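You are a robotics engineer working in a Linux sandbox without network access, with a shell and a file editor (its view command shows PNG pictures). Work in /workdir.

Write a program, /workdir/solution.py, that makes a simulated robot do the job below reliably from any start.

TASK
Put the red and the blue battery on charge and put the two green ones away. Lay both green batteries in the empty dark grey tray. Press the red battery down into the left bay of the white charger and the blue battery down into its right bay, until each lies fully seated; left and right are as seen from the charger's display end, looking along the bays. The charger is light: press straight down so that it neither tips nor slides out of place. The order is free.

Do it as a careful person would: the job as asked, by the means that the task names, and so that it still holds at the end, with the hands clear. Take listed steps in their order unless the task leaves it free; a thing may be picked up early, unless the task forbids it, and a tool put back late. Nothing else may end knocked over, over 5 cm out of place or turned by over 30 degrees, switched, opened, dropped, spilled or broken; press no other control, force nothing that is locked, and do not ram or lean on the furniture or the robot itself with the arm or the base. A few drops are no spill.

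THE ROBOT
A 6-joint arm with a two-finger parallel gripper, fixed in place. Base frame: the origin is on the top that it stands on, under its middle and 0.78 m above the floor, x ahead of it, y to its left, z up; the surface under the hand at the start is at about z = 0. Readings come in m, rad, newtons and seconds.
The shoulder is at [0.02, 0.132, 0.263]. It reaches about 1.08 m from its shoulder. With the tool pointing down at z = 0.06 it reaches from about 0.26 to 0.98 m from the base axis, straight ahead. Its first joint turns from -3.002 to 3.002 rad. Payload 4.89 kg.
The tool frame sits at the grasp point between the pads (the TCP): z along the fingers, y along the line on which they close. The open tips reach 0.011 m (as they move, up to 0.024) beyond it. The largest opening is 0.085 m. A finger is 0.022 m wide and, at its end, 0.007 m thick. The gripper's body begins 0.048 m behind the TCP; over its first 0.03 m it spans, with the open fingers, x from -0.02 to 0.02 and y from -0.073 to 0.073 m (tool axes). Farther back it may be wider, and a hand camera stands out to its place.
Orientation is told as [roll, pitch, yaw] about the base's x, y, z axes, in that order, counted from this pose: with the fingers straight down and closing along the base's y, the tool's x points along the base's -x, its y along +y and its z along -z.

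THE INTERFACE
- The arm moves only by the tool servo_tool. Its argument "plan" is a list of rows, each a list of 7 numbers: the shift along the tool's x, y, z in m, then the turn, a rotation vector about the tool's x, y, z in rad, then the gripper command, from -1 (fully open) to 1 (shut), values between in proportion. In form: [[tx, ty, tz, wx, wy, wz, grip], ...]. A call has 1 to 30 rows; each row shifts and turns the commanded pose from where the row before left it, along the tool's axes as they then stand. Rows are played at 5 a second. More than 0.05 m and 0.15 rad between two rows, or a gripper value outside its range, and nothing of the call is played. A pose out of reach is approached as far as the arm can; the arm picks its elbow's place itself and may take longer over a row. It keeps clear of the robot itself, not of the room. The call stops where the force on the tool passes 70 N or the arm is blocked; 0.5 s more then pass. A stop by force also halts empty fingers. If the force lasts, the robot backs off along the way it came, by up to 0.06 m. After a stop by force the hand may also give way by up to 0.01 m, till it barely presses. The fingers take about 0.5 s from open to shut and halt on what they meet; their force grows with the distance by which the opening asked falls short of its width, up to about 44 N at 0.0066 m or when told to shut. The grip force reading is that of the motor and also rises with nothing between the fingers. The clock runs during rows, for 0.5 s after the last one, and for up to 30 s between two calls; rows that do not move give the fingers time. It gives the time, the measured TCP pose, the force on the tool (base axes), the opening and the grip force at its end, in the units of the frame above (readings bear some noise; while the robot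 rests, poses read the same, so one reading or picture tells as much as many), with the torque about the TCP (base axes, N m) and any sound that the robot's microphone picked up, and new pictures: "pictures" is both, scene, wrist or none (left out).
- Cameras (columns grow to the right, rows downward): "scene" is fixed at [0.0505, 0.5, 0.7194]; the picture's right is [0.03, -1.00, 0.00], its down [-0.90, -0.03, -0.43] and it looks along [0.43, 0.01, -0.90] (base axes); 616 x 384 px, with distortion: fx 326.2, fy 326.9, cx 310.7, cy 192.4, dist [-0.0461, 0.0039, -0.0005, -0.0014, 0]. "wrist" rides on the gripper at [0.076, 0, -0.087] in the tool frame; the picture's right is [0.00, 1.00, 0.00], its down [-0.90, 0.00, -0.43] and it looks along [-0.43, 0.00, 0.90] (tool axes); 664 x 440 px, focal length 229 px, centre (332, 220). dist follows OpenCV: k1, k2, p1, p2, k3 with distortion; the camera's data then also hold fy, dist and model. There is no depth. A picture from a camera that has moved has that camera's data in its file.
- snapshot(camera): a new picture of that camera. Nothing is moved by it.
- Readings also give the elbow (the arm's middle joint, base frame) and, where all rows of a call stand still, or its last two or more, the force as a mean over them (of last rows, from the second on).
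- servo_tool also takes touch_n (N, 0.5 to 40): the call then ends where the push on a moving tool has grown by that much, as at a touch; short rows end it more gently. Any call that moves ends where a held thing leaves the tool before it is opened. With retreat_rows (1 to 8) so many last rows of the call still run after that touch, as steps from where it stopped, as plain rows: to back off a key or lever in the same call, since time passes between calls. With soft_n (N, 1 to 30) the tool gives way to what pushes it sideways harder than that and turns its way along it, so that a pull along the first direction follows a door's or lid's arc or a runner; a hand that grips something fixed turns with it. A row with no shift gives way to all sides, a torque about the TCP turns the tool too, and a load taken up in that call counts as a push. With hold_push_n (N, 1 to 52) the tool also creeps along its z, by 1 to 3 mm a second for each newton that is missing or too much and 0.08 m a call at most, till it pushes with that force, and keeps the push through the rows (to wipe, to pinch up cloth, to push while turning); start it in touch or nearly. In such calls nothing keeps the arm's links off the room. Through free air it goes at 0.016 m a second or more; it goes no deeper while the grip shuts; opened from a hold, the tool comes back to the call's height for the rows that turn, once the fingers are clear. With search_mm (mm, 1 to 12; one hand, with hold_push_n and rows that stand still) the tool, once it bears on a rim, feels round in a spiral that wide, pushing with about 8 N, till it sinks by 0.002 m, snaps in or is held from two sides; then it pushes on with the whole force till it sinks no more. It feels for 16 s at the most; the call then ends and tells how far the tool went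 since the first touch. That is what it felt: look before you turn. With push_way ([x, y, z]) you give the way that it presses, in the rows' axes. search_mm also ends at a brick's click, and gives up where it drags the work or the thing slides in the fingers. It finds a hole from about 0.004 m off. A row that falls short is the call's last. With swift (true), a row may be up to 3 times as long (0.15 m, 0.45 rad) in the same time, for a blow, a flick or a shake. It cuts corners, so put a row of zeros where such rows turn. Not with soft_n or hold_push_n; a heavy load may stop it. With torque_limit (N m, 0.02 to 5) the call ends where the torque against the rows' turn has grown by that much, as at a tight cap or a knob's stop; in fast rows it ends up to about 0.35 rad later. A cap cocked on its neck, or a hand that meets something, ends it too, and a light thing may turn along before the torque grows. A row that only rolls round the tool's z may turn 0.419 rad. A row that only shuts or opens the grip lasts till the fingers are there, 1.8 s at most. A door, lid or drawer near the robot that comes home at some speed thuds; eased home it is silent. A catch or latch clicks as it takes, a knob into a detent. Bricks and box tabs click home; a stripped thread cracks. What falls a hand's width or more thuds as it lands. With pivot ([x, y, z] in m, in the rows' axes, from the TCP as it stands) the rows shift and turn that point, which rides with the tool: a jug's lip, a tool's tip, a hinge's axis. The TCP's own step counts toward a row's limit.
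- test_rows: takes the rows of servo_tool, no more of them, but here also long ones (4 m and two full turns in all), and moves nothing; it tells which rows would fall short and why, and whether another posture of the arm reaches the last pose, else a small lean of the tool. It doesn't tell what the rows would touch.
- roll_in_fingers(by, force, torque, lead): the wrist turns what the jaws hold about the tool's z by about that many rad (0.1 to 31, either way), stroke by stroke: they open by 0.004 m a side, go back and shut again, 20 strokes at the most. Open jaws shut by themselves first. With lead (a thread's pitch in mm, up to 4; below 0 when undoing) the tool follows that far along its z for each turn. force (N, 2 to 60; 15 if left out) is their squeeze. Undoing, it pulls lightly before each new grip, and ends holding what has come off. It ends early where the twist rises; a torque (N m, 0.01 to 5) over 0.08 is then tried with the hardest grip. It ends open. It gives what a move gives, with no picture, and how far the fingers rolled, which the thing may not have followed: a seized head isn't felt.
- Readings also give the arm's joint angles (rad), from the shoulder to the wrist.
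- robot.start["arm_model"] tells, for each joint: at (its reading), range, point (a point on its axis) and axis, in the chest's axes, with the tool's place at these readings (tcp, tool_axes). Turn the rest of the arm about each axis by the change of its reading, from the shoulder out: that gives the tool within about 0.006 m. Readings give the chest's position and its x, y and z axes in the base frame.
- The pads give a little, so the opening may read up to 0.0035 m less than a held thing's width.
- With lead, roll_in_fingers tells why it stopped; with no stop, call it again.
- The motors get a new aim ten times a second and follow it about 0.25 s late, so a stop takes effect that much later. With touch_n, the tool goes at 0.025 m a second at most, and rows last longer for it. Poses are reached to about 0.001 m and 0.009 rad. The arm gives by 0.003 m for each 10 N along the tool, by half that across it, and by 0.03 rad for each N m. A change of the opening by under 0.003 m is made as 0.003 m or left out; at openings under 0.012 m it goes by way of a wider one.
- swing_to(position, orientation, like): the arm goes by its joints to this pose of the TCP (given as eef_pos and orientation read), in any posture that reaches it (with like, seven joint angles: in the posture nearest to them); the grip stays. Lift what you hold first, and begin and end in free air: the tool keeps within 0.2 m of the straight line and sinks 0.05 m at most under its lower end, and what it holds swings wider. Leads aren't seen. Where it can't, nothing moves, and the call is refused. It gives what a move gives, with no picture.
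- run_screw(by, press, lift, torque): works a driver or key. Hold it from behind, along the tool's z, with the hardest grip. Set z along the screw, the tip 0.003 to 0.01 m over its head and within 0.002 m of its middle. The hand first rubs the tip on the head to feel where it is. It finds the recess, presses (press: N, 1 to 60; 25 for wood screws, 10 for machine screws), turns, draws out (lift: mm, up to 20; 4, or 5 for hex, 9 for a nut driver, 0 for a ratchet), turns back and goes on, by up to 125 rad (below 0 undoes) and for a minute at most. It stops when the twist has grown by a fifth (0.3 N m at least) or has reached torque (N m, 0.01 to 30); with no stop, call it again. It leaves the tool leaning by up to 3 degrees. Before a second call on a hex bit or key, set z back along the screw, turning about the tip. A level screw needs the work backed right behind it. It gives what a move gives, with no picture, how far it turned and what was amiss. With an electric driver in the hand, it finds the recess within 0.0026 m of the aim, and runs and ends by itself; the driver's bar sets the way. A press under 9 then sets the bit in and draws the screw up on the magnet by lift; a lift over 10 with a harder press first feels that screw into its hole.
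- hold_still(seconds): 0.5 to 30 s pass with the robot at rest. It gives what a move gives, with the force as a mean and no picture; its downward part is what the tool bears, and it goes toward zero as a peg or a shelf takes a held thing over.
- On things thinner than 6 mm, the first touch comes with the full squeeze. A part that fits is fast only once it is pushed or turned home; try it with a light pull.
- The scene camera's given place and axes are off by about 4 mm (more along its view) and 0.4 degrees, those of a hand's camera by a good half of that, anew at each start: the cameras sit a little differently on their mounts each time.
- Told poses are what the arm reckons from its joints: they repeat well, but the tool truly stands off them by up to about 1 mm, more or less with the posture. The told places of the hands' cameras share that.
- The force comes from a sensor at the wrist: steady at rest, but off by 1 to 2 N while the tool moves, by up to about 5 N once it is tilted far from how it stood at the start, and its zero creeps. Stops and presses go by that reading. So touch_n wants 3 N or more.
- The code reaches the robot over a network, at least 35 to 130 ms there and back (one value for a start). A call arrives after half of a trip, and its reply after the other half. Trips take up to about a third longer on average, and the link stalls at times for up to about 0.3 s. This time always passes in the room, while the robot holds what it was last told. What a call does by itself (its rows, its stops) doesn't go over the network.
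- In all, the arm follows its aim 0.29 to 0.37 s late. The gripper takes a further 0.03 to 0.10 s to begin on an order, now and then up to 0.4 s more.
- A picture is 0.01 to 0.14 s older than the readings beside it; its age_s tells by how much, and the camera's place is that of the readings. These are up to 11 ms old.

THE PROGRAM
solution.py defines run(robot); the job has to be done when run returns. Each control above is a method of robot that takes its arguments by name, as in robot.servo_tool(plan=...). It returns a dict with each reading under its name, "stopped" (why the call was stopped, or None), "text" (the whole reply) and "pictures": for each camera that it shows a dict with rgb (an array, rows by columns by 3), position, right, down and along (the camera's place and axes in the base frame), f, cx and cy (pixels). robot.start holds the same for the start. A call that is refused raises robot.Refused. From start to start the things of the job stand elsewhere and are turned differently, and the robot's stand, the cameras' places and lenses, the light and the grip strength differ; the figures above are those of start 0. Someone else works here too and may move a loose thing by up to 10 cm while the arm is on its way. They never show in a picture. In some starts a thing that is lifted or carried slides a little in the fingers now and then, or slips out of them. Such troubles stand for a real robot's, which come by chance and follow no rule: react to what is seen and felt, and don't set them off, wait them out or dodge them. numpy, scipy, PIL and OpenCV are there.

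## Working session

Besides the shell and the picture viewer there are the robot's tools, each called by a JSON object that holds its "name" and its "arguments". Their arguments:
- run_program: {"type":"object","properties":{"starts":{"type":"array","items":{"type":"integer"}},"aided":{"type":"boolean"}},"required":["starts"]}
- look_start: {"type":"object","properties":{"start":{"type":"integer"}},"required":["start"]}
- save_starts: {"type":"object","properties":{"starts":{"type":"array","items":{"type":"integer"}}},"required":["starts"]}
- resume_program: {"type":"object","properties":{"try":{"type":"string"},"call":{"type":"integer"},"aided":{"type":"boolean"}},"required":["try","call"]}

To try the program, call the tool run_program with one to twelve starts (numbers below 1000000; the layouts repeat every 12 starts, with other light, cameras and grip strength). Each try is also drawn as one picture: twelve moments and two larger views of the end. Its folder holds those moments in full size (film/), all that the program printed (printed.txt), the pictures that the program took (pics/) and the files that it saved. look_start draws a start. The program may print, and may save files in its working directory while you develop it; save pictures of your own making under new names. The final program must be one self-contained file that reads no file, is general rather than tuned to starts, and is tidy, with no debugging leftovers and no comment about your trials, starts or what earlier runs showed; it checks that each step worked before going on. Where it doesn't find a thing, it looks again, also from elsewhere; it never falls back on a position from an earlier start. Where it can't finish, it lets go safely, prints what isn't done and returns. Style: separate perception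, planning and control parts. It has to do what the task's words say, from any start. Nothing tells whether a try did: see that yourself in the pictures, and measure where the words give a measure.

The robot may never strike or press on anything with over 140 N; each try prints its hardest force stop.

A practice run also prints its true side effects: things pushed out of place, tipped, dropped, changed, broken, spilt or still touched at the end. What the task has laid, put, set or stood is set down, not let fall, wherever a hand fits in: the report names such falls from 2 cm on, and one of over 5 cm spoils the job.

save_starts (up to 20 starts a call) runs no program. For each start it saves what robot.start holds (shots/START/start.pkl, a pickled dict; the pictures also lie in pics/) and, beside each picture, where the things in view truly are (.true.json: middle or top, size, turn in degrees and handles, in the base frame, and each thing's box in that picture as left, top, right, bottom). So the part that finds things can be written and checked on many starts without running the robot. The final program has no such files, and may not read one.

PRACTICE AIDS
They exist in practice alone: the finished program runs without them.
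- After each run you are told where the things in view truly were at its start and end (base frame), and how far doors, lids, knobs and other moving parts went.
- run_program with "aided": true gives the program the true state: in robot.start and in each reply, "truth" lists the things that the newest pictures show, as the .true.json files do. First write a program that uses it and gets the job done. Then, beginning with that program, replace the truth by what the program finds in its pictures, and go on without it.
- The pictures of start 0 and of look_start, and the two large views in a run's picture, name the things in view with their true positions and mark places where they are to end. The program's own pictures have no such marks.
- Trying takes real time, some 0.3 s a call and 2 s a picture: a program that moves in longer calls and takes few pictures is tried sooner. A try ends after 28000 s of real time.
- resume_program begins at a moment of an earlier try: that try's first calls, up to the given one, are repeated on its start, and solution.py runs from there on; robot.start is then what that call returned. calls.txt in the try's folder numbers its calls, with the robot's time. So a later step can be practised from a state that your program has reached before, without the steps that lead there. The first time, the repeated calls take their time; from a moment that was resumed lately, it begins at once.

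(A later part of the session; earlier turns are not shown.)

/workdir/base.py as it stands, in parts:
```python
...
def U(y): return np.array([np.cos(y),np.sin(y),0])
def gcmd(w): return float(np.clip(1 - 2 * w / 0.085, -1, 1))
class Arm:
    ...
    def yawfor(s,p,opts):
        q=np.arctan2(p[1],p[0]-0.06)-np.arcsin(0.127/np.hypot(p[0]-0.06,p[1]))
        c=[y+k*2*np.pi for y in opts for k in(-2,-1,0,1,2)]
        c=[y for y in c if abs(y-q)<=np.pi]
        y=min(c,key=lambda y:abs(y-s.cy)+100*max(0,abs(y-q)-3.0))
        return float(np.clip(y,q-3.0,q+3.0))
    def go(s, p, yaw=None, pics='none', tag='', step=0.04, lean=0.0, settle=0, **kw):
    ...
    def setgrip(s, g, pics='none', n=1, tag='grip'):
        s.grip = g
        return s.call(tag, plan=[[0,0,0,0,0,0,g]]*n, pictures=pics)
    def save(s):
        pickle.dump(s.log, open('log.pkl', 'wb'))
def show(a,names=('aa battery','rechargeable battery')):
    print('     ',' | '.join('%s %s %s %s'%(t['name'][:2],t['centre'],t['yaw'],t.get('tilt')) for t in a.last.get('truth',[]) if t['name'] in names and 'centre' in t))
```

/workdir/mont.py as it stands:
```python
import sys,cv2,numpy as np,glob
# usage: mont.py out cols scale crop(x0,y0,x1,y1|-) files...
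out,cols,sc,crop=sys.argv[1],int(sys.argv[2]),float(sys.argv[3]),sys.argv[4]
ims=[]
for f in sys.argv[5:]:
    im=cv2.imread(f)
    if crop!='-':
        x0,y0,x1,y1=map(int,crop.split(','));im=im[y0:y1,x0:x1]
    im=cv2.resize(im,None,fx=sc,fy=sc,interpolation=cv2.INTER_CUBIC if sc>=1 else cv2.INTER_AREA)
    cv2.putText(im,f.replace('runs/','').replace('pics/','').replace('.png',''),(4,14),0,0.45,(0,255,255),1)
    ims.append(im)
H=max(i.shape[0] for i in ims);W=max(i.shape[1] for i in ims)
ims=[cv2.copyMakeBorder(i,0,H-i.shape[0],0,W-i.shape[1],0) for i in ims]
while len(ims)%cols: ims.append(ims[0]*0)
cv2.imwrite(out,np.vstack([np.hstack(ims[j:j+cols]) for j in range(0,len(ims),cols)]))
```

{"name": "run_program", "arguments": {"starts": [8], "aided": true}}

```text
start 8: the program ran to its end; ended at 48 s after 40 calls; force stops 0; side effects: none; picture: runs/004_start8/film.png
truly, at the start (base frame, m): rechargeable battery middle [0.023, 0.785, 0.007], turned 174.0 degrees; battery tray top [0.185, 0.8, 0.003], turned -90.0 degrees; rechargeable battery middle [0.017, 0.657, 0.007], turned -63.0 degrees; aa battery middle [0.134, 0.705, 0.007], turned 128.0 degrees; left charger bay top [0.286, 0.698, 0.02], turned -90.0 degrees; aa battery middle [0.136, 0.627, 0.007], turned 129.0 degrees; right charger bay top [0.286, 0.662, 0.02], turned -90.0 degrees; cassette lid middle [0.255, 0.33, 0.052], turned to 0.0 degrees (shut 0.0, open 95.0); tape rewind key middle [0.169, 0.375, 0.053], slid to -0.0 (shut 0.0, open 0.003); tape play key middle [0.169, 0.345, 0.053], slid to -0.0 (shut 0.0, open 0.003); tape stop key middle [0.169, 0.315, 0.053], slid to -0.0 (shut 0.0, open 0.003); cassette recorder middle [0.27, 0.33, 0.025], turned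 -90.0 degrees; tape forward key middle [0.169, 0.285, 0.053], slid to -0.0 (shut 0.0, open 0.003); choir cassette middle [0.325, 0.468, 0.005], turned -69.0 degrees; demo cassette middle [0.155, 0.49, 0.005], turned -77.0 degrees; drums cassette middle [0.242, 0.535, 0.005], turned -99.0 degrees
truly, at the end (base frame, m): rechargeable battery middle [0.023, 0.785, 0.007], turned 174.0 degrees; battery tray top [0.185, 0.8, 0.003], turned -90.0 degrees; rechargeable battery middle [0.017, 0.657, 0.007], turned -63.0 degrees; aa battery middle [0.134, 0.705, 0.007], turned 128.0 degrees; left charger bay top [0.286, 0.698, 0.02], turned -90.0 degrees; aa battery middle [0.136, 0.627, 0.007], turned 129.0 degrees; right charger bay top [0.286, 0.662, 0.02], turned -90.0 degrees; battery charger middle [0.27, 0.68, 0.014], turned -90.0 degrees; battery tray middle [0.185, 0.8, 0.007], turned -90.0 degrees; drums cassette middle [0.242, 0.535, 0.005], turned -99.0 degrees; demo cassette middle [0.155, 0.49, 0.005], turned -77.0 degrees; studio mains switch middle [0.376, 0.86, 0.03], turned to 14.0 degrees (shut -14.0, open 14.0); charger lead middle [0.375, 0.872, 0.003]; choir cassette middle [0.325, 0.468, 0.005], turned -69.0 degrees; tape rewind key middle [0.169, 0.375, 0.053], slid to -0.0 (shut 0.0, open 0.003); red memory stick middle [0.433, 0.451, 0.004], turned -82.0 degrees
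truly, parts that move: cassette lid turns from 0 (shut) to 95 (open) degrees: 0 at the start, 0 to 0 on the way, 0 at the end; tape rewind key slides from 0 (shut) to 3 (open) mm: -0 at the start, -0 to -0 on the way, -0 at the end; tape play key slides from 0 (shut) to 3 (open) mm: -0 at the start, -0 to -0 on the way, -0 at the end; tape stop key slides from 0 (shut) to 3 (open) mm: -0 at the start, -0 to -0 on the way, -0 at the end; tape forward key slides from 0 (shut) to 3 (open) mm: -0 at the start, -0 to -0 on the way, -0 at the end; studio mains switch turns from -14 (shut) to 14 (open) degrees: 14 at the start, 14 to 14 on the way, 14 at the end
 21.1 cmd [0.2864, 0.698, 0.08] [0.2862, 0.6977, 0.0807] [0.0, 0.0, -0.002] F [-0.4, -0.7, 0.4] op 0.085 0.1 []
x-0.0010 t 22.0 cmd [0.2854, 0.698, 0.08] [0.2853, 0.698, 0.0807] [0.0, 0.0, -0.002] F [-0.2, -0.3, 0.7] op 0.085 0.1 []
x0.0000 t 22.9 cmd [0.2854, 0.698, 0.08] [0.2853, 0.698, 0.0808] [0.0, 0.0, -0.002] F [-0.1, -0.2, 0.7] op 0.085 0.0 ['chest axes: [[1.0, 0.0, 0.0], [0.0, 1.0, 0.0], [0.0, 0.0, 1.0]]']
x0.0000 t 23.8 cmd [0.2854, 0.698, 0.08] [0.2853, 0.698, 0.0808] [0.0, 0.0, -0.002] F [-0.3, -0.3, 0.9] op 0.085 0.1 ['chest axes: [[1.0, 0.0, 0.0], [0.0, 1.0, 0.0], [0.0, 0.0, 1.0]]']
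z-0.0020 t 24.7 cmd [0.2854, 0.698, 0.078] [0.2854, 0.6979, 0.0786] [0.0, 0.0, -0.002] F [0.2, 0.3, 0.0] op 0.085 0.1 []
z-0.0020 t 25.6 cmd [0.2854, 0.698, 0.076] [0.2853, 0.6979, 0.0763] [0.0, 0.0, -0.002] F [0.3, -0.6, 0.6] op 0.085 0.0 []
z-0.0020 t 26.5 cmd [0.2854, 0.698, 0.074] [0.2853, 0.6978, 0.0745] [0.0, 0.0, -0.002] F [0.2, 0.0, 0.6] op 0.085 0.0 []
z-0.0020 t 27.4 cmd [0.2854, 0.698, 0.072] [0.2849, 0.6978, 0.0723] [0.0, 0.0, -0.002] F [-0.2, -0.5, 0.0] op 0.085 0.0 []
z-0.0020 t 28.3 cmd [0.2854, 0.698, 0.07] [0.2852, 0.6978, 0.0703] [0.0, 0.0, -0.002] F [0.3, 0.3, 0.1] op 0.085 0.0 []
z0.0020 t 29.2 cmd [0.2854, 0.698, 0.072] [0.2851, 0.6977, 0.0722] [0.0, 0.0, -0.002] F [0.2, 0.5, 0.2] op 0.085 0.0 []
z0.0020 t 30.1 cmd [0.2854, 0.698, 0.074] [0.2853, 0.6977, 0.0744] [0.0, 0.0, -0.002] F [0.0, 0.0, -0.3] op 0.085 0.1 []
z0.0020 t 31.0 cmd [0.2854, 0.698, 0.076] [0.2852, 0.6979, 0.0763] [0.0, 0.0, -0.002] F [0.2, 0.2, -0.3] op 0.085 0.1 []
 t 32.1 cmd [0.286, 0.698, 0.12] [0.2851, 0.6979, 0.1208] [0.002, 0.0, -0.002] F [0.8, 0.4, -0.2] op 0.085 0.0 []
 t 34.2 cmd [0.346, 0.698, 0.12] [0.3458, 0.6981, 0.1208] [-0.002, -0.897, 0.005] F [-1.9, -1.3, 1.0] op 0.085 0.1 []
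 t 35.9 cmd [0.356, 0.698, 0.095] [0.3561, 0.6979, 0.0953] [-0.002, -0.9, 0.003] F [-2.3, -0.9, 1.6] op 0.085 0.0 []
 t 36.8 cmd [0.346, 0.698, 0.12] [0.3459, 0.6977, 0.1202] [-0.002, -0.9, 0.005] F [-1.7, -0.7, 1.3] op 0.085 0.0 []
 t 38.9 cmd [0.286, 0.698, 0.12] [0.2848, 0.698, 0.1208] [0.002, -0.004, 0.001] F [-0.3, 0.4, -0.3] op 0.085 0.0 []
 t 44.2 cmd [0.286, 0.698, 0.12] [0.2854, 0.6977, 0.121] [0.002, 0.002, -3.14] F [0.1, 0.0, 0.7] op 0.085 0.0 []
 t 45.9 cmd [0.196, 0.698, 0.11] [0.1962, 0.6979, 0.1112] [-0.004, -0.595, -3.136] F [0.5, 0.8, 0.5] op 0.085 0.0 []
 t 48.2 cmd [0.196, 0.698, 0.07] [0.1955, 0.6978, 0.0702] [-0.002, -0.598, -3.136] F [0.1, 0.9, 0.8] op 0.085 0.0 []
```

```bash
cd /workdir; head -22 runs/004_start8/printed.txt | cut -c1-110; P=runs/004_start8/pics; python3 mont.py v/b.png 2 1.5 - $(ls $P/*_wrist.png | tail -2)
```

```text
 t 2.6 cmd [0.286, 0.698, 0.12] [0.2852, 0.698, 0.12] [-0.002, 0.0, -0.002] F [-0.2, -0.4, -0.2] op 0.085 0.0 
 t 4.1 cmd [0.286, 0.698, 0.08] [0.2854, 0.6977, 0.0807] [0.0, 0.0, -0.002] F [-0.3, -1.2, -0.4] op 0.085 0.0 
x0.0003 t 5.0 cmd [0.2863, 0.698, 0.08] [0.2854, 0.6977, 0.0809] [0.0, 0.0, -0.002] F [-0.4, -0.9, -0.1] op 0.
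x0.0003 t 5.9 cmd [0.2866, 0.698, 0.08] [0.2862, 0.6977, 0.0808] [0.0, 0.0, -0.002] F [-0.3, -0.5, -0.3] op 0.
x0.0003 t 6.8 cmd [0.2869, 0.698, 0.08] [0.2862, 0.6977, 0.0808] [0.0, 0.0, -0.002] F [-0.4, -0.5, -0.5] op 0.
x0.0003 t 7.7 cmd [0.2872, 0.698, 0.08] [0.2862, 0.6977, 0.0808] [0.0, 0.0, -0.002] F [-0.5, -0.6, -0.4] op 0.
x0.0003 t 8.6 cmd [0.2875, 0.698, 0.08] [0.2873, 0.6974, 0.0808] [0.0, 0.0, -0.002] F [-0.3, -0.3, 0.1] op 0.0
x0.0003 t 9.5 cmd [0.2878, 0.698, 0.08] [0.2873, 0.6974, 0.0808] [0.0, 0.0, -0.002] F [-0.4, -0.3, 0.2] op 0.0
x-0.0003 t 10.4 cmd [0.2875, 0.698, 0.08] [0.2873, 0.6974, 0.0808] [0.0, 0.0, -0.002] F [-0.2, -0.3, 0.1] op 0
x-0.0003 t 11.3 cmd [0.2872, 0.698, 0.08] [0.2873, 0.6974, 0.0808] [0.0, 0.0, -0.002] F [-0.3, -0.2, 0.2] op 0
x-0.0003 t 12.2 cmd [0.2869, 0.698, 0.08] [0.2861, 0.6978, 0.0809] [0.0, 0.0, -0.002] F [-0.4, -0.3, -0.1] op 
x-0.0003 t 13.1 cmd [0.2866, 0.698, 0.08] [0.2861, 0.6978, 0.0809] [0.0, 0.0, -0.002] F [-0.4, -0.3, 0.1] op 0
x-0.0003 t 14.0 cmd [0.2863, 0.698, 0.08] [0.2861, 0.6978, 0.0809] [0.0, 0.0, -0.002] F [-0.4, -0.3, 0.0] op 0
x-0.0003 t 14.9 cmd [0.286, 0.698, 0.08] [0.285, 0.6978, 0.0809] [0.0, 0.0, -0.002] F [-0.2, -0.4, 0.0] op 0.0
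x-0.0003 t 15.8 cmd [0.2857, 0.698, 0.08] [0.285, 0.6978, 0.0809] [0.0, 0.0, -0.002] F [-0.3, -0.5, -0.1] op 0
x-0.0003 t 16.7 cmd [0.2854, 0.698, 0.08] [0.285, 0.6978, 0.0809] [0.0, 0.0, -0.002] F [-0.1, -0.5, 0.1] op 0.
x0.0010 t 17.6 cmd [0.2864, 0.698, 0.08] [0.2866, 0.6976, 0.0808] [0.0, 0.0, -0.002] F [-0.2, -0.5, 0.3] op 0.
x0.0010 t 18.4 cmd [0.2874, 0.698, 0.08] [0.2866, 0.6976, 0.0808] [0.0, 0.0, -0.002] F [-0.2, -0.2, 0.3] op 0.
x0.0010 t 19.4 cmd [0.2884, 0.698, 0.08] [0.2877, 0.6984, 0.0808] [0.0, 0.0, -0.002] F [-0.3, -0.6, 0.6] op 0.
x-0.0010 t 20.2 cmd [0.2874, 0.698, 0.08] [0.2877, 0.6984, 0.0809] [0.0, 0.0, -0.002] F [-0.2, -0.5, 0.4] op 0
x-0.0010 t 21.1 cmd [0.2864, 0.698, 0.08] [0.2862, 0.6977, 0.0807] [0.0, 0.0, -0.002] F [-0.4, -0.7, 0.4] op 0
x-0.0010 t 22.0 cmd [0.2854, 0.698, 0.08] [0.2853, 0.698, 0.0807] [0.0, 0.0, -0.002] F [-0.2, -0.3, 0.7] op 0.
```

View /workdir/v/b.png

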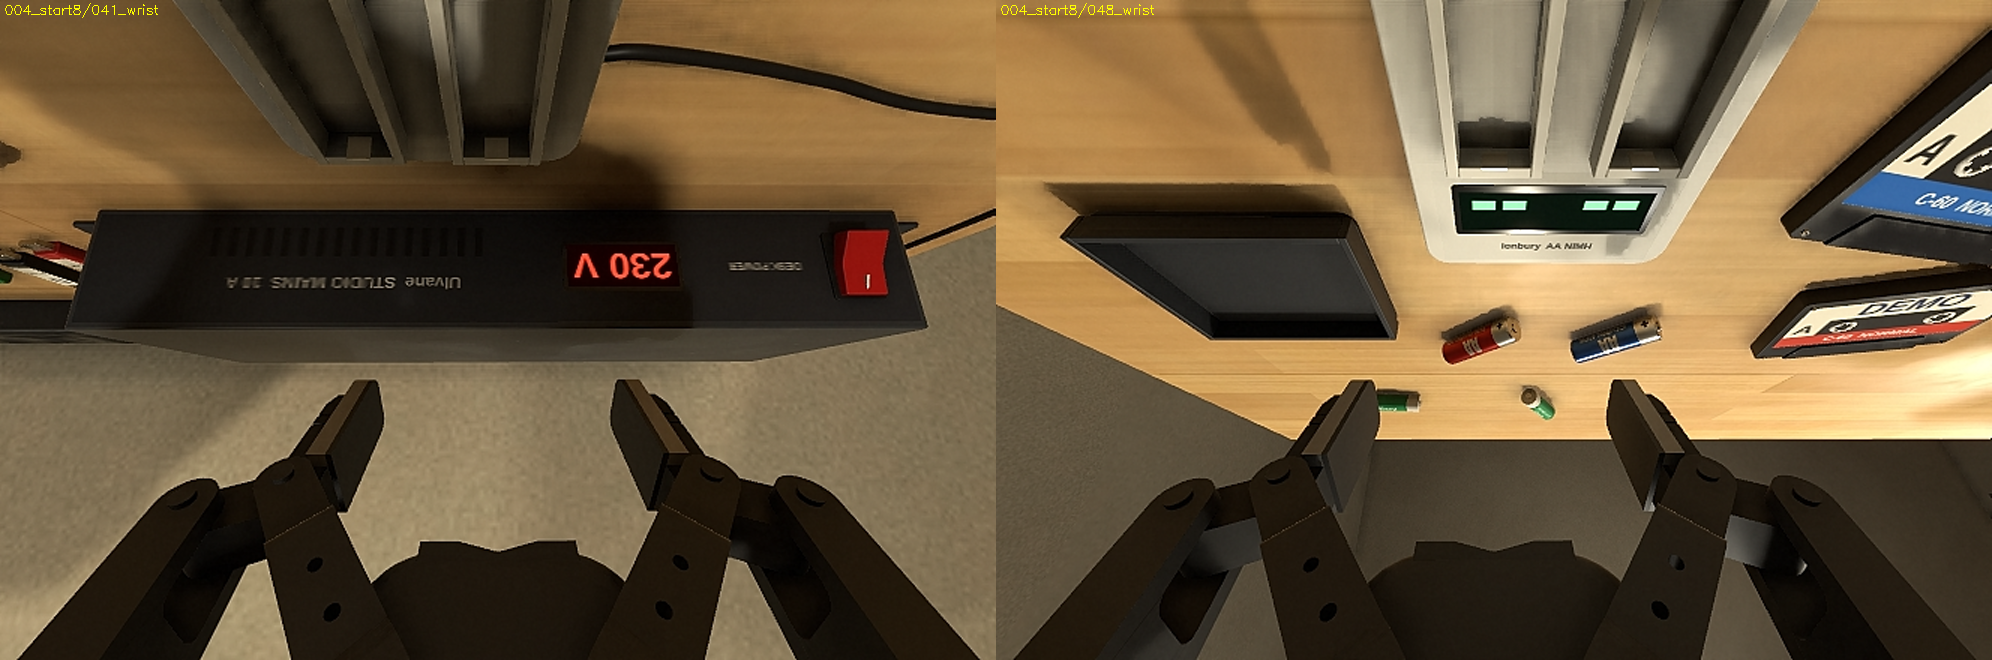

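```bash
cd /workdir; sed -i "s/extra=\[x for x in l\['text'\].split('\\\\n')\[12:\]\]/extra=[x for x in l['text'].split('\\\\n')[8:] if not x.startswith(('chest','elbow','joints allow'))]/" base.py; grep -n "extra=" base.py; cat base.py > solution.py; cat >> solution.py <<'EOF'
def run(robot):
    a = Arm(robot)
    try: job(a,robot)
    finally: a.save()
def job(a,robot):
    T = robot.start['truth']
    def P(t): return np.array(t.get('centre',t.get('top')))*[1,1,0]
    def fresh(t):
        c=[x for x in a.last.get('truth',[]) if x['name']==t['name'] and ('top' in x)==('top' in t)]
        if not c: return t
        n=min(c,key=lambda x:np.linalg.norm(P(x)-P(t)))
        if np.linalg.norm(P(n)-P(t))>0.003: print('MOVED',t,n)
        return n
    def axis(t): return np.radians(t['yaw']+(180 if t['name']=='aa battery' else 90))
    bays = [[t for t in T if t['name']==n+' charger bay'][0] for n in ('left','right')]
    bats = [t for t in T if t['name']=='aa battery']
    greens = [t for t in T if t['name']=='rechargeable battery']
    tray=[t for t in T if t['name']=='battery tray'][0]
    mid=np.mean([P(t) for t in bats+greens+[tray,bays[0]]],0)
    yaw = np.radians(bays[0]['yaw']+90); u=U(yaw)
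    a.go(mid+0.2*Z,0,'both','over')
    a.go(mid+0.2*Z,2.1,'wrist','over')
    c=(P(bays[0])+P(bays[1]))/2-0.02*u
    for dy,h in((2.9,0.07),(1.5,0.09),(0,0.06)):
        a.go(c+0.02*U(yaw+dy)+h*Z,yaw+dy,'wrist','cal',settle=1)
    def pick(b,both):
        c=P(b)
        a.grip=-1
        a.go(a.cp*[1,1,0]+0.08*Z)
        a.go(c+0.09*Z,None,'both','look',settle=1); b=fresh(b); c=P(b)
        by=a.yawfor(c,[axis(b)]+([axis(b)+np.pi] if both else []))
        a.go(c+0.06*Z+0.02*U(by),by,'wrist','look2',settle=1); b=fresh(b); c=P(b)
        a.grip=gcmd(0.028)
        a.go(c+0.05*Z,step=0.01)
        a.go(c+0.027*Z,None,'wrist','down',step=0.004,touch_n=5)
        a.setgrip(1,'wrist',tag='grasp'); show(a)
        a.go(c+0.068*Z,step=0.015,tag='lift')
    for bay,b in zip(bays,bats):
        pick(b,False)
        g=P(bay)
        a.go(g-0.06*u+0.068*Z,yaw,step=0.025,tag='carry')
        a.go(g+0.066*Z,yaw,'wrist','hover',step=0.015,settle=1); show(a); bay=fresh(bay); g=P(bay)
        if a.last['opening']<0.005: print('LOST'); continue
        h=min([t for t in a.last['truth'] if t['name']=='aa battery'],key=lambda x:np.linalg.norm(P(x)-g))
        off=P(h)-a.p*[1,1,0]; print('offset',off)
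        if np.linalg.norm(off)>0.001: g=g-off
        a.go(g+0.058*Z,yaw,'wrist','hover2',step=0.003); show(a)
        a.go(g+0.046*Z,yaw,'wrist','touch',step=0.001,touch_n=4); show(a)
        a.setgrip(gcmd(0.02))
        g=P(bay)
        a.go(g+0.068*Z,step=0.01)
        a.setgrip(-1,'wrist',tag='laid'); show(a)
    for k,b in enumerate(greens):
        a.go(a.cp*[1,1,0]+0.08*Z)
        a.go(P(tray)+0.09*Z,None,'wrist','tray',settle=1); tray=fresh(tray)
        pick(b,True)
        ty=np.radians(tray['yaw'])
        g=P(tray)+U(ty)*(0.018 if k else -0.018)
        a.go(g+0.06*Z,a.yawfor(g,[ty+np.pi/2,ty-np.pi/2]),'wrist','trayhover',step=0.025,settle=1); show(a)
        if a.last['opening']<0.005: print('LOST'); continue
        tray=fresh(tray); g=P(tray)+U(ty)*(0.018 if k else -0.018)
        a.go(g+0.05*Z)
        a.go(g+0.024*Z,step=0.002,touch_n=4,tag='set')
        a.setgrip(gcmd(0.022))
        a.go(g+0.07*Z,step=0.02); a.grip=-1
    a.go(P(tray)+0.09*Z,None,'wrist','tray',settle=1)
    a.go(mid+0.2*Z,None,'both','end'); show(a)
EOF
cp solution.py collect.py
```

```text
20:        extra=[x for x in l['text'].split('\n')[8:] if not x.startswith(('chest','elbow','joints allow'))]
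```

{"name": "run_program", "arguments": {"starts": [0,1,2,3,4,5,6,7,8,9,10,11], "aided": true}}

```text
start 0: the program ran to its end; ended at 112 s after 63 calls; force stops 0; side effects: none; picture: runs/005_start0/film.png
truly, at the start (base frame, m): rechargeable battery middle [-0.001, 0.833, 0.007], turned -30.0 degrees; battery tray top [0.185, 0.85, 0.003], turned -90.0 degrees; rechargeable battery middle [0.018, 0.667, 0.007], turned -105.0 degrees; aa battery middle [0.143, 0.729, 0.007], turned 160.0 degrees; left charger bay top [0.286, 0.748, 0.02], turned -90.0 degrees; aa battery middle [0.166, 0.629, 0.007], turned -40.0 degrees; right charger bay top [0.286, 0.712, 0.02], turned -90.0 degrees; copy key middle [0.35, 0.193, 0.036], slid to -0.0 (shut 0.0, open 0.002); back-up dock middle [0.375, 0.215, 0.017], turned -101.0 degrees; test key middle [0.201, 0.19, 0.043], slid to -0.0 (shut 0.0, open 0.002); cable tester middle [0.222, 0.195, 0.02], turned -77.0 degrees; cassette lid middle [0.255, 0.38, 0.052], turned to 0.0 degrees (shut 0.0, open 95.0); tape forward key middle [0.169, 0.335, 0.053], slid to -0.0 (shut 0.0, open 0.003); cassette recorder middle [0.27, 0.38, 0.025], turned -90.0 degrees; dock lead middle [0.466, 0.197, 0.007]; tape stop key middle [0.169, 0.365, 0.053], slid to -0.0 (shut 0.0, open 0.003)
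truly, at the end (base frame, m): rechargeable battery middle [0.186, 0.864, 0.01], turned -90.0 degrees; battery tray top [0.185, 0.85, 0.003], turned -90.0 degrees; rechargeable battery middle [0.185, 0.838, 0.01], turned -90.0 degrees; aa battery middle [0.285, 0.748, 0.027], turned 180.0 degrees; left charger bay top [0.286, 0.747, 0.02], turned -90.0 degrees; aa battery middle [0.285, 0.713, 0.027], turned 180.0 degrees; right charger bay top [0.286, 0.711, 0.02], turned -90.0 degrees; battery tray middle [0.185, 0.85, 0.007], turned -90.0 degrees; battery charger middle [0.27, 0.729, 0.014], turned -90.0 degrees; drums cassette middle [0.242, 0.585, 0.005], turned -99.0 degrees; demo cassette middle [0.155, 0.54, 0.005], turned -77.0 degrees; tape rewind key middle [0.169, 0.425, 0.053], slid to -0.0 (shut 0.0, open 0.003); choir cassette middle [0.325, 0.518, 0.005], turned -69.0 degrees; charger lead middle [0.375, 0.921, 0.003]; tape play key middle [0.169, 0.395, 0.053], slid to -0.0 (shut 0.0, open 0.003); tape stop key middle [0.169, 0.365, 0.053], slid to -0.0 (shut 0.0, open 0.003)
truly, parts that move: copy key slides from 0 (shut) to 2 (open) mm: -0 at the start, -0 to -0 on the way, -0 at the end; test key slides from 0 (shut) to 2 (open) mm: -0 at the start, -0 to -0 on the way, -0 at the end; cassette lid turns from 0 (shut) to 95 (open) degrees: 0 at the start, 0 to 0 on the way, 0 at the end; tape forward key slides from 0 (shut) to 3 (open) mm: -0 at the start, -0 to -0 on the way, -0 at the end; tape stop key slides from 0 (shut) to 3 (open) mm: -0 at the start, -0 to -0 on the way, -0 at the end; tape rewind key slides from 0 (shut) to 3 (open) mm: -0 at the start, -0 to -0 on the way, -0 at the end; tape play key slides from 0 (shut) to 3 (open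) mm: -0 at the start, -0 to -0 on the way, -0 at the end; studio mains switch turns from -14 (shut) to 14 (open) degrees: 14 at the start, 14 to 14 on the way, 14 at the end
 F [-0.2, -0.5, -0.4] op 0.0848 0.0 []
tray t 89.7 cmd [0.185, 0.85, 0.09] [0.1838, 0.8498, 0.0894] [-0.002, -0.002, 0.005] F [0.3, -0.5, -0.5] op 0.0848 0.1 []
 t 90.5 cmd [0.185, 0.85, 0.08] [0.1838, 0.8498, 0.08] [-0.002, -0.002, 0.005] F [-0.4, -0.2, 0.3] op 0.0848 0.1 []
look t 92.8 cmd [0.018, 0.667, 0.09] [0.0172, 0.6667, 0.0899] [0.0, -0.003, 0.005] F [0.4, -0.3, -0.3] op 0.0848 0.0 []
look2 t 94.2 cmd [0.0373, 0.6618, 0.06] [0.0362, 0.6619, 0.06] [-0.003, -0.002, -0.258] F [0.0, -0.4, -0.1] op 0.0848 0.0 []
 t 95.5 cmd [0.018, 0.667, 0.05] [0.0166, 0.6668, 0.0503] [0.003, 0.0, -0.258] F [0.2, -0.5, -0.2] op 0.0284 0.1 []
down t 97.4 cmd [0.018, 0.667, 0.027] [0.0168, 0.6669, 0.0269] [0.003, 0.0, -0.258] F [0.1, -0.5, 0.5] op 0.0284 0.0 []
grasp t 98.5 cmd [0.018, 0.667, 0.027] [0.0168, 0.6669, 0.027] [0.003, 0.0, -0.258] F [-0.2, -0.1, 0.9] op 0.014 44.4 ['joint angles: [1.435, 0.777, 0.0, 1.653, 2.435, 1.573, 1.693]']
      re [0.186, 0.864, 0.01] -90.0 31 | re [0.018, 0.667, 0.007] -105.0 2 | aa [0.285, 0.748, 0.027] 180.0 0 | aa [0.285, 0.713, 0.027] 180.0 2
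lift t 99.8 cmd [0.018, 0.667, 0.068] [0.017, 0.6669, 0.0682] [-0.002, -0.002, -0.258] F [0.2, -0.3, -0.7] op 0.014 43.4 []
trayhover t 102.7 cmd [0.185, 0.832, 0.06] [0.1834, 0.8318, 0.0597] [0.002, 0.0, 0.002] F [-0.2, -0.4, -0.3] op 0.014 43.4 []
      re [0.186, 0.864, 0.01] -90.0 31 | re [0.185, 0.832, 0.039] -90.0 6 | aa [0.285, 0.748, 0.027] 180.0 0 | aa [0.285, 0.713, 0.027] 180.0 2
 t 103.6 cmd [0.185, 0.832, 0.05] [0.1842, 0.8322, 0.0503] [0.002, 0.0, 0.002] F [-0.1, -0.2, -0.1] op 0.014 44.3 []
set t 105.8 cmd [0.185, 0.832, 0.024] [0.184, 0.8325, 0.0405] [0.004, 0.0, 0.002] F [-0.1, -0.8, 4.3] op 0.0 31.2 ['stopped in row 8: the force on the tool changed by as much as was asked; the commanded pose now lies on the ro']
grip t 107.4 cmd [0.185, 0.832, 0.0405] [0.184, 0.8326, 0.0408] [0.002, 0.0, 0.002] F [0.2, -0.2, 0.7] op 0.022 0.1 ['joint angles: [1.262, 1.1, 0.0, 0.927, 2.028, 1.569, 1.26]']
 t 108.5 cmd [0.185, 0.832, 0.07] [0.1839, 0.8323, 0.0686] [0.002, 0.0, 0.002] F [0.3, -0.3, -0.2] op 0.022 0.1 []
tray t 110.2 cmd [0.185, 0.85, 0.09] [0.1836, 0.85, 0.0886] [0.0, 0.002, 0.002] F [0.2, -0.1, 0.0] op 0.0852 0.1 []
end t 111.9 cmd [0.1328, 0.7427, 0.2] [0.1314, 0.7424, 0.1983] [0.004, 0.0, 0.002] F [0.1, -0.2, 0.2] op 0.0852 0.0 []
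      re [0.186, 0.864, 0.01] -90.0 31 | re [0.185, 0.838, 0.01] -90.0 33 | aa [0.285, 0.748, 0.027] 180.0 0 | aa [0.285, 0.713, 0.027] 180.0 2

start 1: the program ran to its end; ended at 116 s after 63 calls; force stops 0; side effects: none; picture: runs/005_start1/film.png
truly, at the start (base frame, m): rechargeable battery middle [0.542, 0.574, 0.007], turned -138.0 degrees; battery tray top [0.732, 0.47, 0.003], turned -135.0 degrees; rechargeable battery middle [0.473, 0.514, 0.007], turned 76.0 degrees; aa battery middle [0.64, 0.425, 0.007], turned -71.0 degrees; left charger bay top [0.731, 0.327, 0.02], turned -135.0 degrees; aa battery middle [0.545, 0.337, 0.007], turned -25.0 degrees; right charger bay top [0.706, 0.301, 0.02], turned -135.0 degrees; tape rewind key middle [0.42, 0.181, 0.053], slid to -0.0 (shut 0.0, open 0.003); tape play key middle [0.399, 0.16, 0.053], slid to -0.0 (shut 0.0, open 0.003); cassette lid middle [0.449, 0.088, 0.052], turned to 0.0 degrees (shut 0.0, open 95.0); tape stop key middle [0.378, 0.139, 0.053], slid to -0.0 (shut 0.0, open 0.003); tape forward key middle [0.356, 0.117, 0.053], slid to -0.0 (shut 0.0, open 0.003); cassette recorder middle [0.46, 0.078, 0.025], turned -135.0 degrees; demo cassette middle [0.491, 0.272, 0.005], turned -122.0 degrees; drums cassette middle [0.585, 0.243, 0.005], turned -144.0 degrees; choir cassette middle [0.596, 0.136, 0.005], turned -114.0 degrees
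truly, at the end (base frame, m): rechargeable battery middle [0.744, 0.482, 0.01], turned -135.0 degrees; battery tray top [0.732, 0.47, 0.003], turned -135.0 degrees; rechargeable battery middle [0.717, 0.456, 0.01], turned 45.0 degrees; aa battery middle [0.731, 0.329, 0.031], turned 135.0 degrees; left charger bay top [0.731, 0.327, 0.02], turned -135.0 degrees; aa battery middle [0.706, 0.302, 0.027], turned 135.0 degrees; right charger bay top [0.706, 0.301, 0.02], turned -135.0 degrees; battery tray middle [0.732, 0.47, 0.007], turned -135.0 degrees; battery charger middle [0.707, 0.325, 0.014], turned -135.0 degrees; drums cassette middle [0.585, 0.243, 0.005], turned -144.0 degrees; demo cassette middle [0.491, 0.272, 0.005], turned -122.0 degrees; studio mains switch middle [0.909, 0.378, 0.03], turned to 14.0 degrees (shut -14.0, open 14.0); tape rewind key middle [0.42, 0.181, 0.053], slid to -0.0 (shut 0.0, open 0.003); choir cassette middle [0.596, 0.136, 0.005], turned -114.0 degrees; charger lead middle [0.917, 0.387, 0.003]; tape play key middle [0.399, 0.16, 0.053], slid to -0.0 (shut 0.0, open 0.003)
truly, parts that move: tape rewind key slides from 0 (shut) to 3 (open) mm: -0 at the start, -0 to -0 on the way, -0 at the end; tape play key slides from 0 (shut) to 3 (open) mm: -0 at the start, -0 to -0 on the way, -0 at the end; cassette lid turns from 0 (shut) to 95 (open) degrees: 0 at the start, 0 to 0 on the way, 0 at the end; tape stop key slides from 0 (shut) to 3 (open) mm: -0 at the start, -0 to -0 on the way, -0 at the end; tape forward key slides from 0 (shut) to 3 (open) mm: -0 at the start, -0 to -0 on the way, -0 at the end; studio mains switch turns from -14 (shut) to 14 (open) degrees: 14 at the start, 14 to 14 on the way, 14 at the end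; top pedestal drawer slides from 0 (shut) to 455 (open) mm: 0 at the start, 0 to 0 on the way, 0 at the end
-0.3] op 0.0224 0.1 []
 t 92.2 cmd [0.7447, 0.4827, 0.08] [0.7442, 0.4835, 0.0805] [-0.002, -0.002, -0.787] F [0.0, -0.1, -0.5] op 0.0851 0.0 []
tray t 93.3 cmd [0.732, 0.47, 0.09] [0.7317, 0.4706, 0.0901] [-0.002, -0.002, -0.787] F [-0.3, 0.0, -0.4] op 0.0851 0.0 []
 t 94.2 cmd [0.732, 0.47, 0.08] [0.7317, 0.4708, 0.0801] [-0.002, -0.002, -0.787] F [-0.3, 0.1, -0.2] op 0.0851 0.0 []
look t 96.4 cmd [0.473, 0.514, 0.09] [0.4724, 0.5149, 0.0896] [-0.002, -0.002, -0.787] F [0.2, -0.6, 0.2] op 0.0851 0.0 []
look2 t 98.1 cmd [0.4924, 0.5092, 0.06] [0.4918, 0.5101, 0.0599] [-0.004, 0.0, -0.244] F [-0.4, -0.1, 0.4] op 0.0851 0.0 []
 t 99.4 cmd [0.473, 0.514, 0.05] [0.4728, 0.5149, 0.0501] [-0.004, -0.002, -0.246] F [0.5, -0.1, -0.3] op 0.0285 0.0 []
down t 101.3 cmd [0.473, 0.514, 0.027] [0.4728, 0.5149, 0.0276] [-0.004, 0.0, -0.246] F [0.2, -0.5, 0.0] op 0.0285 0.1 []
grasp t 102.3 cmd [0.473, 0.514, 0.027] [0.4728, 0.5149, 0.0276] [-0.004, 0.0, -0.246] F [0.1, -0.1, 0.0] op 0.0141 43.3 ['joint angles: [0.691, 0.764, 0.0, 1.676, 2.438, 1.573, 0.937]']
      re [0.473, 0.515, 0.007] 76.0 2
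lift t 103.6 cmd [0.473, 0.514, 0.068] [0.4728, 0.5149, 0.068] [-0.004, 0.0, -0.246] F [-0.2, -0.3, -0.3] op 0.0141 43.5 []
trayhover t 106.7 cmd [0.7193, 0.4573, 0.06] [0.7191, 0.4578, 0.0607] [0.0, 0.0, -0.78] F [0.2, -0.2, -0.7] op 0.0141 43.9 []
      re [0.744, 0.482, 0.01] -135.0 20 | re [0.719, 0.458, 0.04] 45.0 3 | aa [0.706, 0.302, 0.027] 135.0 2
 t 107.6 cmd [0.7193, 0.4573, 0.05] [0.7192, 0.4578, 0.0505] [0.002, 0.0, -0.78] F [-0.1, 0.2, -0.2] op 0.0141 44.1 []
set t 110.6 cmd [0.7193, 0.4573, 0.024] [0.719, 0.458, 0.0306] [0.002, 0.0, -0.78] F [-0.5, -0.1, 0.1] op 0.0141 43.8 ['stopped in row 12: the force on the tool changed by as much as was asked; the commanded pose now lies on the r']
grip t 111.7 cmd [0.7193, 0.4573, 0.0306] [0.719, 0.458, 0.0305] [0.002, 0.0, -0.78] F [-0.1, -0.3, -0.1] op 0.0224 0.2 ['joint angles: [0.44, 1.019, 0.0, 1.126, 2.147, 1.569, 1.22]']
 t 112.7 cmd [0.7193, 0.4573, 0.07] [0.7191, 0.458, 0.0701] [0.002, 0.0, -0.78] F [-0.2, -0.1, -0.7] op 0.0224 0.0 []
tray t 113.8 cmd [0.732, 0.47, 0.09] [0.7317, 0.4706, 0.0901] [0.002, 0.0, -0.787] F [-0.4, -0.5, -0.2] op 0.0851 0.0 []
end t 115.5 cmd [0.6105, 0.4412, 0.2] [0.6106, 0.4416, 0.2] [0.005, -0.002, -0.787] F [0.2, -0.4, -0.4] op 0.0851 0.0 []
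      re [0.744, 0.482, 0.01] -135.0 20 | re [0.717, 0.456, 0.01] 45.0 26 | aa [0.731, 0.329, 0.031] 135.0 13 | aa [0.706, 0.302, 0.027] 135.0 2

start 2: the program ran to its end; ended at 105 s after 63 calls; force stops 0; side effects: none; picture: runs/005_start2/film.png
truly, at the start (base frame, m): rechargeable battery middle [0.511, 0.639, 0.007], turned 25.0 degrees; battery tray top [0.732, 0.47, 0.003], turned -135.0 degrees; rechargeable battery middle [0.474, 0.494, 0.007], turned -141.0 degrees; aa battery middle [0.597, 0.423, 0.007], turned -162.0 degrees; left charger bay top [0.731, 0.327, 0.02], turned -135.0 degrees; aa battery middle [0.512, 0.363, 0.007], turned 161.0 degrees; right charger bay top [0.706, 0.301, 0.02], turned -135.0 degrees; tape rewind key middle [0.42, 0.181, 0.053], slid to -0.0 (shut 0.0, open 0.003); demo cassette middle [0.491, 0.272, 0.005], turned -122.0 degrees; tape play key middle [0.399, 0.16, 0.053], slid to -0.0 (shut 0.0, open 0.003); tape stop key middle [0.378, 0.139, 0.053], slid to -0.0 (shut 0.0, open 0.003); drums cassette middle [0.585, 0.243, 0.005], turned -144.0 degrees; tape forward key middle [0.356, 0.117, 0.053], slid to -0.0 (shut 0.0, open 0.003); cassette lid middle [0.449, 0.088, 0.052], turned to 0.0 degrees (shut 0.0, open 95.0); battery charger middle [0.707, 0.325, 0.014], turned -135.0 degrees; cassette recorder middle [0.46, 0.078, 0.025], turned -135.0 degrees
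truly, at the end (base frame, m): rechargeable battery middle [0.743, 0.48, 0.01], turned 45.0 degrees; battery tray top [0.732, 0.47, 0.003], turned -135.0 degrees; rechargeable battery middle [0.717, 0.456, 0.01], turned -135.0 degrees; aa battery middle [0.733, 0.327, 0.027], turned 135.0 degrees; left charger bay top [0.731, 0.327, 0.02], turned -135.0 degrees; aa battery middle [0.707, 0.301, 0.027], turned 135.0 degrees; right charger bay top [0.706, 0.301, 0.02], turned -135.0 degrees; battery tray middle [0.732, 0.47, 0.007], turned -135.0 degrees; battery charger middle [0.707, 0.325, 0.014], turned -135.0 degrees; demo cassette middle [0.491, 0.272, 0.005], turned -122.0 degrees; drums cassette middle [0.585, 0.243, 0.005], turned -144.0 degrees; tape rewind key middle [0.42, 0.181, 0.053], slid to -0.0 (shut 0.0, open 0.003); studio mains switch middle [0.909, 0.378, 0.03], turned to 14.0 degrees (shut -14.0, open 14.0); choir cassette middle [0.596, 0.136, 0.005], turned -114.0 degrees; tape play key middle [0.399, 0.16, 0.053], slid to -0.0 (shut 0.0, open 0.003); charger lead middle [0.917, 0.387, 0.003]
truly, parts that move: tape rewind key slides from 0 (shut) to 3 (open) mm: -0 at the start, -0 to -0 on the way, -0 at the end; tape play key slides from 0 (shut) to 3 (open) mm: -0 at the start, -0 to -0 on the way, -0 at the end; tape stop key slides from 0 (shut) to 3 (open) mm: -0 at the start, -0 to -0 on the way, -0 at the end; tape forward key slides from 0 (shut) to 3 (open) mm: -0 at the start, -0 to -0 on the way, -0 at the end; cassette lid turns from 0 (shut) to 95 (open) degrees: 0 at the start, 0 to 0 on the way, 0 at the end; studio mains switch turns from -14 (shut) to 14 (open) degrees: 14 at the start, 14 to 14 on the way, 14 at the end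; top pedestal drawer slides from 0 (shut) to 455 (open) mm: 0 at the start, 0 to 0 on the way, 0 at the end
.0 []
tray t 83.2 cmd [0.732, 0.47, 0.09] [0.7311, 0.4701, 0.0901] [0.001, -0.004, -0.787] F [0.3, 0.0, -0.1] op 0.0853 0.0 []
 t 84.1 cmd [0.732, 0.47, 0.08] [0.7314, 0.4706, 0.0796] [0.001, -0.004, -0.787] F [-0.1, -0.1, 0.0] op 0.0853 0.0 []
look t 86.4 cmd [0.474, 0.494, 0.09] [0.4739, 0.4938, 0.0892] [0.001, -0.004, -0.787] F [0.6, 0.1, -0.2] op 0.0853 0.0 []
look2 t 87.5 cmd [0.4866, 0.4785, 0.06] [0.4869, 0.4785, 0.0591] [0.004, -0.003, -0.888] F [0.3, 0.2, 0.6] op 0.0853 0.1 []
 t 88.8 cmd [0.474, 0.494, 0.05] [0.474, 0.4949, 0.0489] [0.004, -0.003, -0.887] F [0.7, -0.3, 0.7] op 0.0276 0.1 []
down t 90.7 cmd [0.474, 0.494, 0.027] [0.4739, 0.4938, 0.0266] [0.004, -0.004, -0.889] F [0.1, 0.2, 0.8] op 0.0276 0.2 []
grasp t 91.8 cmd [0.474, 0.494, 0.027] [0.4742, 0.4947, 0.0265] [0.004, -0.004, -0.889] F [0.1, -0.1, 0.9] op 0.014 26.7 ['joint angles: [0.665, 0.744, 0.0, 1.73, 2.477, 1.574, 1.553]']
      re [0.743, 0.48, 0.01] 45.0 28 | re [0.474, 0.495, 0.007] -141.0 3 | aa [0.733, 0.327, 0.027] 135.0 8 | aa [0.707, 0.301, 0.027] 135.0 0
lift t 93.1 cmd [0.474, 0.494, 0.068] [0.4738, 0.4939, 0.0674] [0.004, -0.004, -0.889] F [0.0, 0.0, -0.1] op 0.014 27.6 []
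trayhover t 96.0 cmd [0.7193, 0.4573, 0.06] [0.719, 0.4577, 0.0599] [0.002, 0.0, -0.789] F [-0.1, -0.2, 0.2] op 0.014 26.4 []
      re [0.743, 0.48, 0.01] 45.0 28 | re [0.719, 0.458, 0.04] -135.0 2 | aa [0.733, 0.327, 0.027] 135.0 8 | aa [0.707, 0.301, 0.027] 135.0 0
 t 96.9 cmd [0.7193, 0.4573, 0.05] [0.7192, 0.458, 0.0499] [0.002, 0.0, -0.789] F [0.3, 0.2, 0.4] op 0.014 26.7 []
set t 100.1 cmd [0.7193, 0.4573, 0.024] [0.7195, 0.4583, 0.0297] [0.002, -0.002, -0.789] F [0.2, -0.2, 0.7] op 0.014 26.6 ['stopped in row 13: the force on the tool changed by as much as was asked; the commanded pose now lies on the r']
grip t 101.2 cmd [0.7193, 0.4573, 0.0297] [0.7195, 0.4583, 0.0297] [0.002, -0.002, -0.789] F [0.2, -0.2, 0.1] op 0.0228 0.1 ['joint angles: [0.44, 1.021, 0.0, 1.124, 2.149, 1.571, 1.229]']
 t 102.5 cmd [0.7193, 0.4573, 0.07] [0.7193, 0.4581, 0.0693] [0.002, -0.002, -0.789] F [0.4, -0.7, -0.1] op 0.0228 0.1 []
tray t 103.5 cmd [0.732, 0.47, 0.09] [0.7318, 0.4712, 0.09] [0.002, -0.002, -0.782] F [0.2, -0.1, 0.3] op 0.0853 0.0 []
end t 105.2 cmd [0.5928, 0.4527, 0.2] [0.5924, 0.4535, 0.1989] [0.004, -0.002, -0.782] F [0.5, -0.4, -0.5] op 0.0853 0.1 []
      re [0.743, 0.48, 0.01] 45.0 28 | re [0.717, 0.456, 0.01] -135.0 28 | aa [0.733, 0.327, 0.027] 135.0 8 | aa [0.707, 0.301, 0.027] 135.0 0

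start 3: the program ran to its end; ended at 124 s after 64 calls; force stops 0; side effects: none; picture: runs/005_start3/film.png
truly, at the start (base frame, m): rechargeable battery middle [0.65, 0.603, 0.007], turned -156.0 degrees; battery tray top [0.767, 0.506, 0.003], turned -135.0 degrees; rechargeable battery middle [0.503, 0.54, 0.007], turned -7.0 degrees; aa battery middle [0.646, 0.456, 0.007], turned 13.0 degrees; left charger bay top [0.766, 0.362, 0.02], turned -135.0 degrees; aa battery middle [0.601, 0.381, 0.007], turned -12.0 degrees; right charger bay top [0.741, 0.337, 0.02], turned -135.0 degrees; cassette lid middle [0.484, 0.124, 0.052], turned to 0.0 degrees (shut 0.0, open 95.0); tape play key middle [0.434, 0.195, 0.053], slid to -0.0 (shut 0.0, open 0.003); tape stop key middle [0.413, 0.174, 0.053], slid to -0.0 (shut 0.0, open 0.003); tape rewind key middle [0.455, 0.216, 0.053], slid to -0.0 (shut 0.0, open 0.003); tape forward key middle [0.392, 0.153, 0.053], slid to -0.0 (shut 0.0, open 0.003); cassette recorder middle [0.495, 0.113, 0.025], turned -135.0 degrees; test key middle [0.312, 0.028, 0.043], slid to -0.0 (shut 0.0, open 0.002); choir cassette middle [0.631, 0.172, 0.005], turned -114.0 degrees; cable tester middle [0.33, 0.016, 0.02], turned -122.0 degrees
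truly, at the end (base frame, m): rechargeable battery middle [0.778, 0.518, 0.01], turned -135.0 degrees; battery tray top [0.767, 0.506, 0.003], turned -135.0 degrees; rechargeable battery middle [0.75, 0.489, 0.01], turned 45.0 degrees; aa battery middle [0.766, 0.361, 0.027], turned 135.0 degrees; left charger bay top [0.766, 0.362, 0.02], turned -135.0 degrees; aa battery middle [0.743, 0.337, 0.031], turned 139.0 degrees; right charger bay top [0.741, 0.337, 0.02], turned -135.0 degrees; battery tray middle [0.767, 0.506, 0.007], turned -135.0 degrees; battery charger middle [0.742, 0.361, 0.014], turned -135.0 degrees; drums cassette middle [0.62, 0.278, 0.005], turned -144.0 degrees; demo cassette middle [0.527, 0.308, 0.005], turned -122.0 degrees; charger lead middle [0.952, 0.422, 0.003]; tape rewind key middle [0.455, 0.216, 0.053], slid to -0.0 (shut 0.0, open 0.003); choir cassette middle [0.631, 0.172, 0.005], turned -114.0 degrees; tape play key middle [0.434, 0.195, 0.053], slid to -0.0 (shut 0.0, open 0.003); tape stop key middle [0.413, 0.174, 0.053], slid to -0.0 (shut 0.0, open 0.003)
truly, parts that move: cassette lid turns from 0 (shut) to 95 (open) degrees: 0 at the start, 0 to 0 on the way, 0 at the end; tape play key slides from 0 (shut) to 3 (open) mm: -0 at the start, -0 to -0 on the way, -0 at the end; tape stop key slides from 0 (shut) to 3 (open) mm: -0 at the start, -0 to -0 on the way, -0 at the end; tape rewind key slides from 0 (shut) to 3 (open) mm: -0 at the start, -0 to -0 on the way, -0 at the end; tape forward key slides from 0 (shut) to 3 (open) mm: -0 at the start, -0 to -0 on the way, -0 at the end; test key slides from 0 (shut) to 2 (open) mm: -0 at the start, -0 to -0 on the way, -0 at the end; studio mains switch turns from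 -14 (shut) to 14 (open) degrees: 14 at the start, 14 to 14 on the way, 14 at the end
.5183, 0.0795] [0.005, 0.002, -0.787] F [0.4, -0.1, -0.1] op 0.0848 0.1 []
tray t 100.3 cmd [0.767, 0.506, 0.09] [0.768, 0.5052, 0.0901] [0.005, 0.002, -0.787] F [0.1, 0.1, 0.1] op 0.0848 0.0 []
 t 101.2 cmd [0.767, 0.506, 0.08] [0.7685, 0.5056, 0.0802] [0.003, 0.002, -0.787] F [-0.2, -0.4, 0.2] op 0.0848 0.1 []
look t 103.5 cmd [0.503, 0.54, 0.09] [0.5045, 0.5392, 0.0892] [0.005, 0.002, -0.787] F [0.4, 0.1, 0.1] op 0.0848 0.0 []
look2 t 105.8 cmd [0.5006, 0.5201, 0.06] [0.5024, 0.5197, 0.0593] [0.002, 0.005, -1.696] F [-0.2, 0.3, 0.1] op 0.0848 0.1 []
 t 107.1 cmd [0.503, 0.54, 0.05] [0.5045, 0.5394, 0.0491] [0.002, 0.003, -1.696] F [-0.3, -0.1, 0.1] op 0.028 0.0 []
down t 109.0 cmd [0.503, 0.54, 0.027] [0.5046, 0.5395, 0.0266] [0.002, 0.005, -1.696] F [0.1, 0.0, 0.6] op 0.028 0.0 []
grasp t 110.5 cmd [0.503, 0.54, 0.027] [0.5046, 0.5395, 0.0266] [0.002, 0.005, -1.696] F [0.1, 0.3, 0.6] op 0.014 42.9 ['joint angles: [0.688, 0.827, 0.0, 1.546, 2.379, 1.569, 2.384]']
      re [0.504, 0.54, 0.007] -7.0 2 | aa [0.766, 0.361, 0.027] 135.0 3
lift t 111.8 cmd [0.503, 0.54, 0.068] [0.5042, 0.5394, 0.0672] [0.002, 0.005, -1.696] F [-0.3, 0.4, -0.6] op 0.014 42.8 []
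trayhover t 114.9 cmd [0.7543, 0.4933, 0.06] [0.756, 0.4928, 0.0603] [0.005, 0.002, -0.785] F [0.0, 0.3, -0.3] op 0.014 43.0 []
      re [0.778, 0.517, 0.01] -135.0 29 | re [0.755, 0.494, 0.041] 45.0 2 | aa [0.766, 0.361, 0.027] 135.0 3 | aa [0.743, 0.337, 0.031] 139.0 16
 t 115.8 cmd [0.7543, 0.4933, 0.05] [0.7562, 0.4927, 0.0499] [0.007, 0.002, -0.786] F [0.1, -0.2, 0.1] op 0.014 42.6 []
set t 119.0 cmd [0.7543, 0.4933, 0.024] [0.7563, 0.493, 0.0299] [0.007, 0.002, -0.786] F [0.2, 0.4, 0.7] op 0.014 43.3 ['stopped in row 13: the force on the tool changed by as much as was asked; the commanded pose now lies on the r']
grip t 120.1 cmd [0.7543, 0.4933, 0.0299] [0.7563, 0.4929, 0.0298] [0.007, 0.002, -0.786] F [0.2, 0.1, 0.1] op 0.0225 0.2 ['joint angles: [0.457, 1.143, 0.0, 0.871, 2.019, 1.567, 1.243]']
 t 121.4 cmd [0.7543, 0.4933, 0.07] [0.7563, 0.4927, 0.0692] [0.007, 0.002, -0.786] F [0.0, 0.0, -0.1] op 0.0225 0.0 []
tray t 122.5 cmd [0.767, 0.506, 0.09] [0.7686, 0.5054, 0.0895] [0.002, 0.002, -0.785] F [-0.2, 0.1, -0.4] op 0.0853 0.1 []
end t 124.0 cmd [0.6555, 0.4747, 0.2] [0.6574, 0.4745, 0.1997] [0.005, 0.001, -0.785] F [-0.3, 0.3, 0.3] op 0.0853 0.1 []
      re [0.778, 0.518, 0.01] -135.0 29 | re [0.75, 0.489, 0.01] 45.0 63 | aa [0.766, 0.361, 0.027] 135.0 3 | aa [0.743, 0.337, 0.031] 139.0 16

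start 4: the program ran to its end; ended at 116 s after 58 calls; force stops 0; side effects: none; picture: runs/005_start4/film.png
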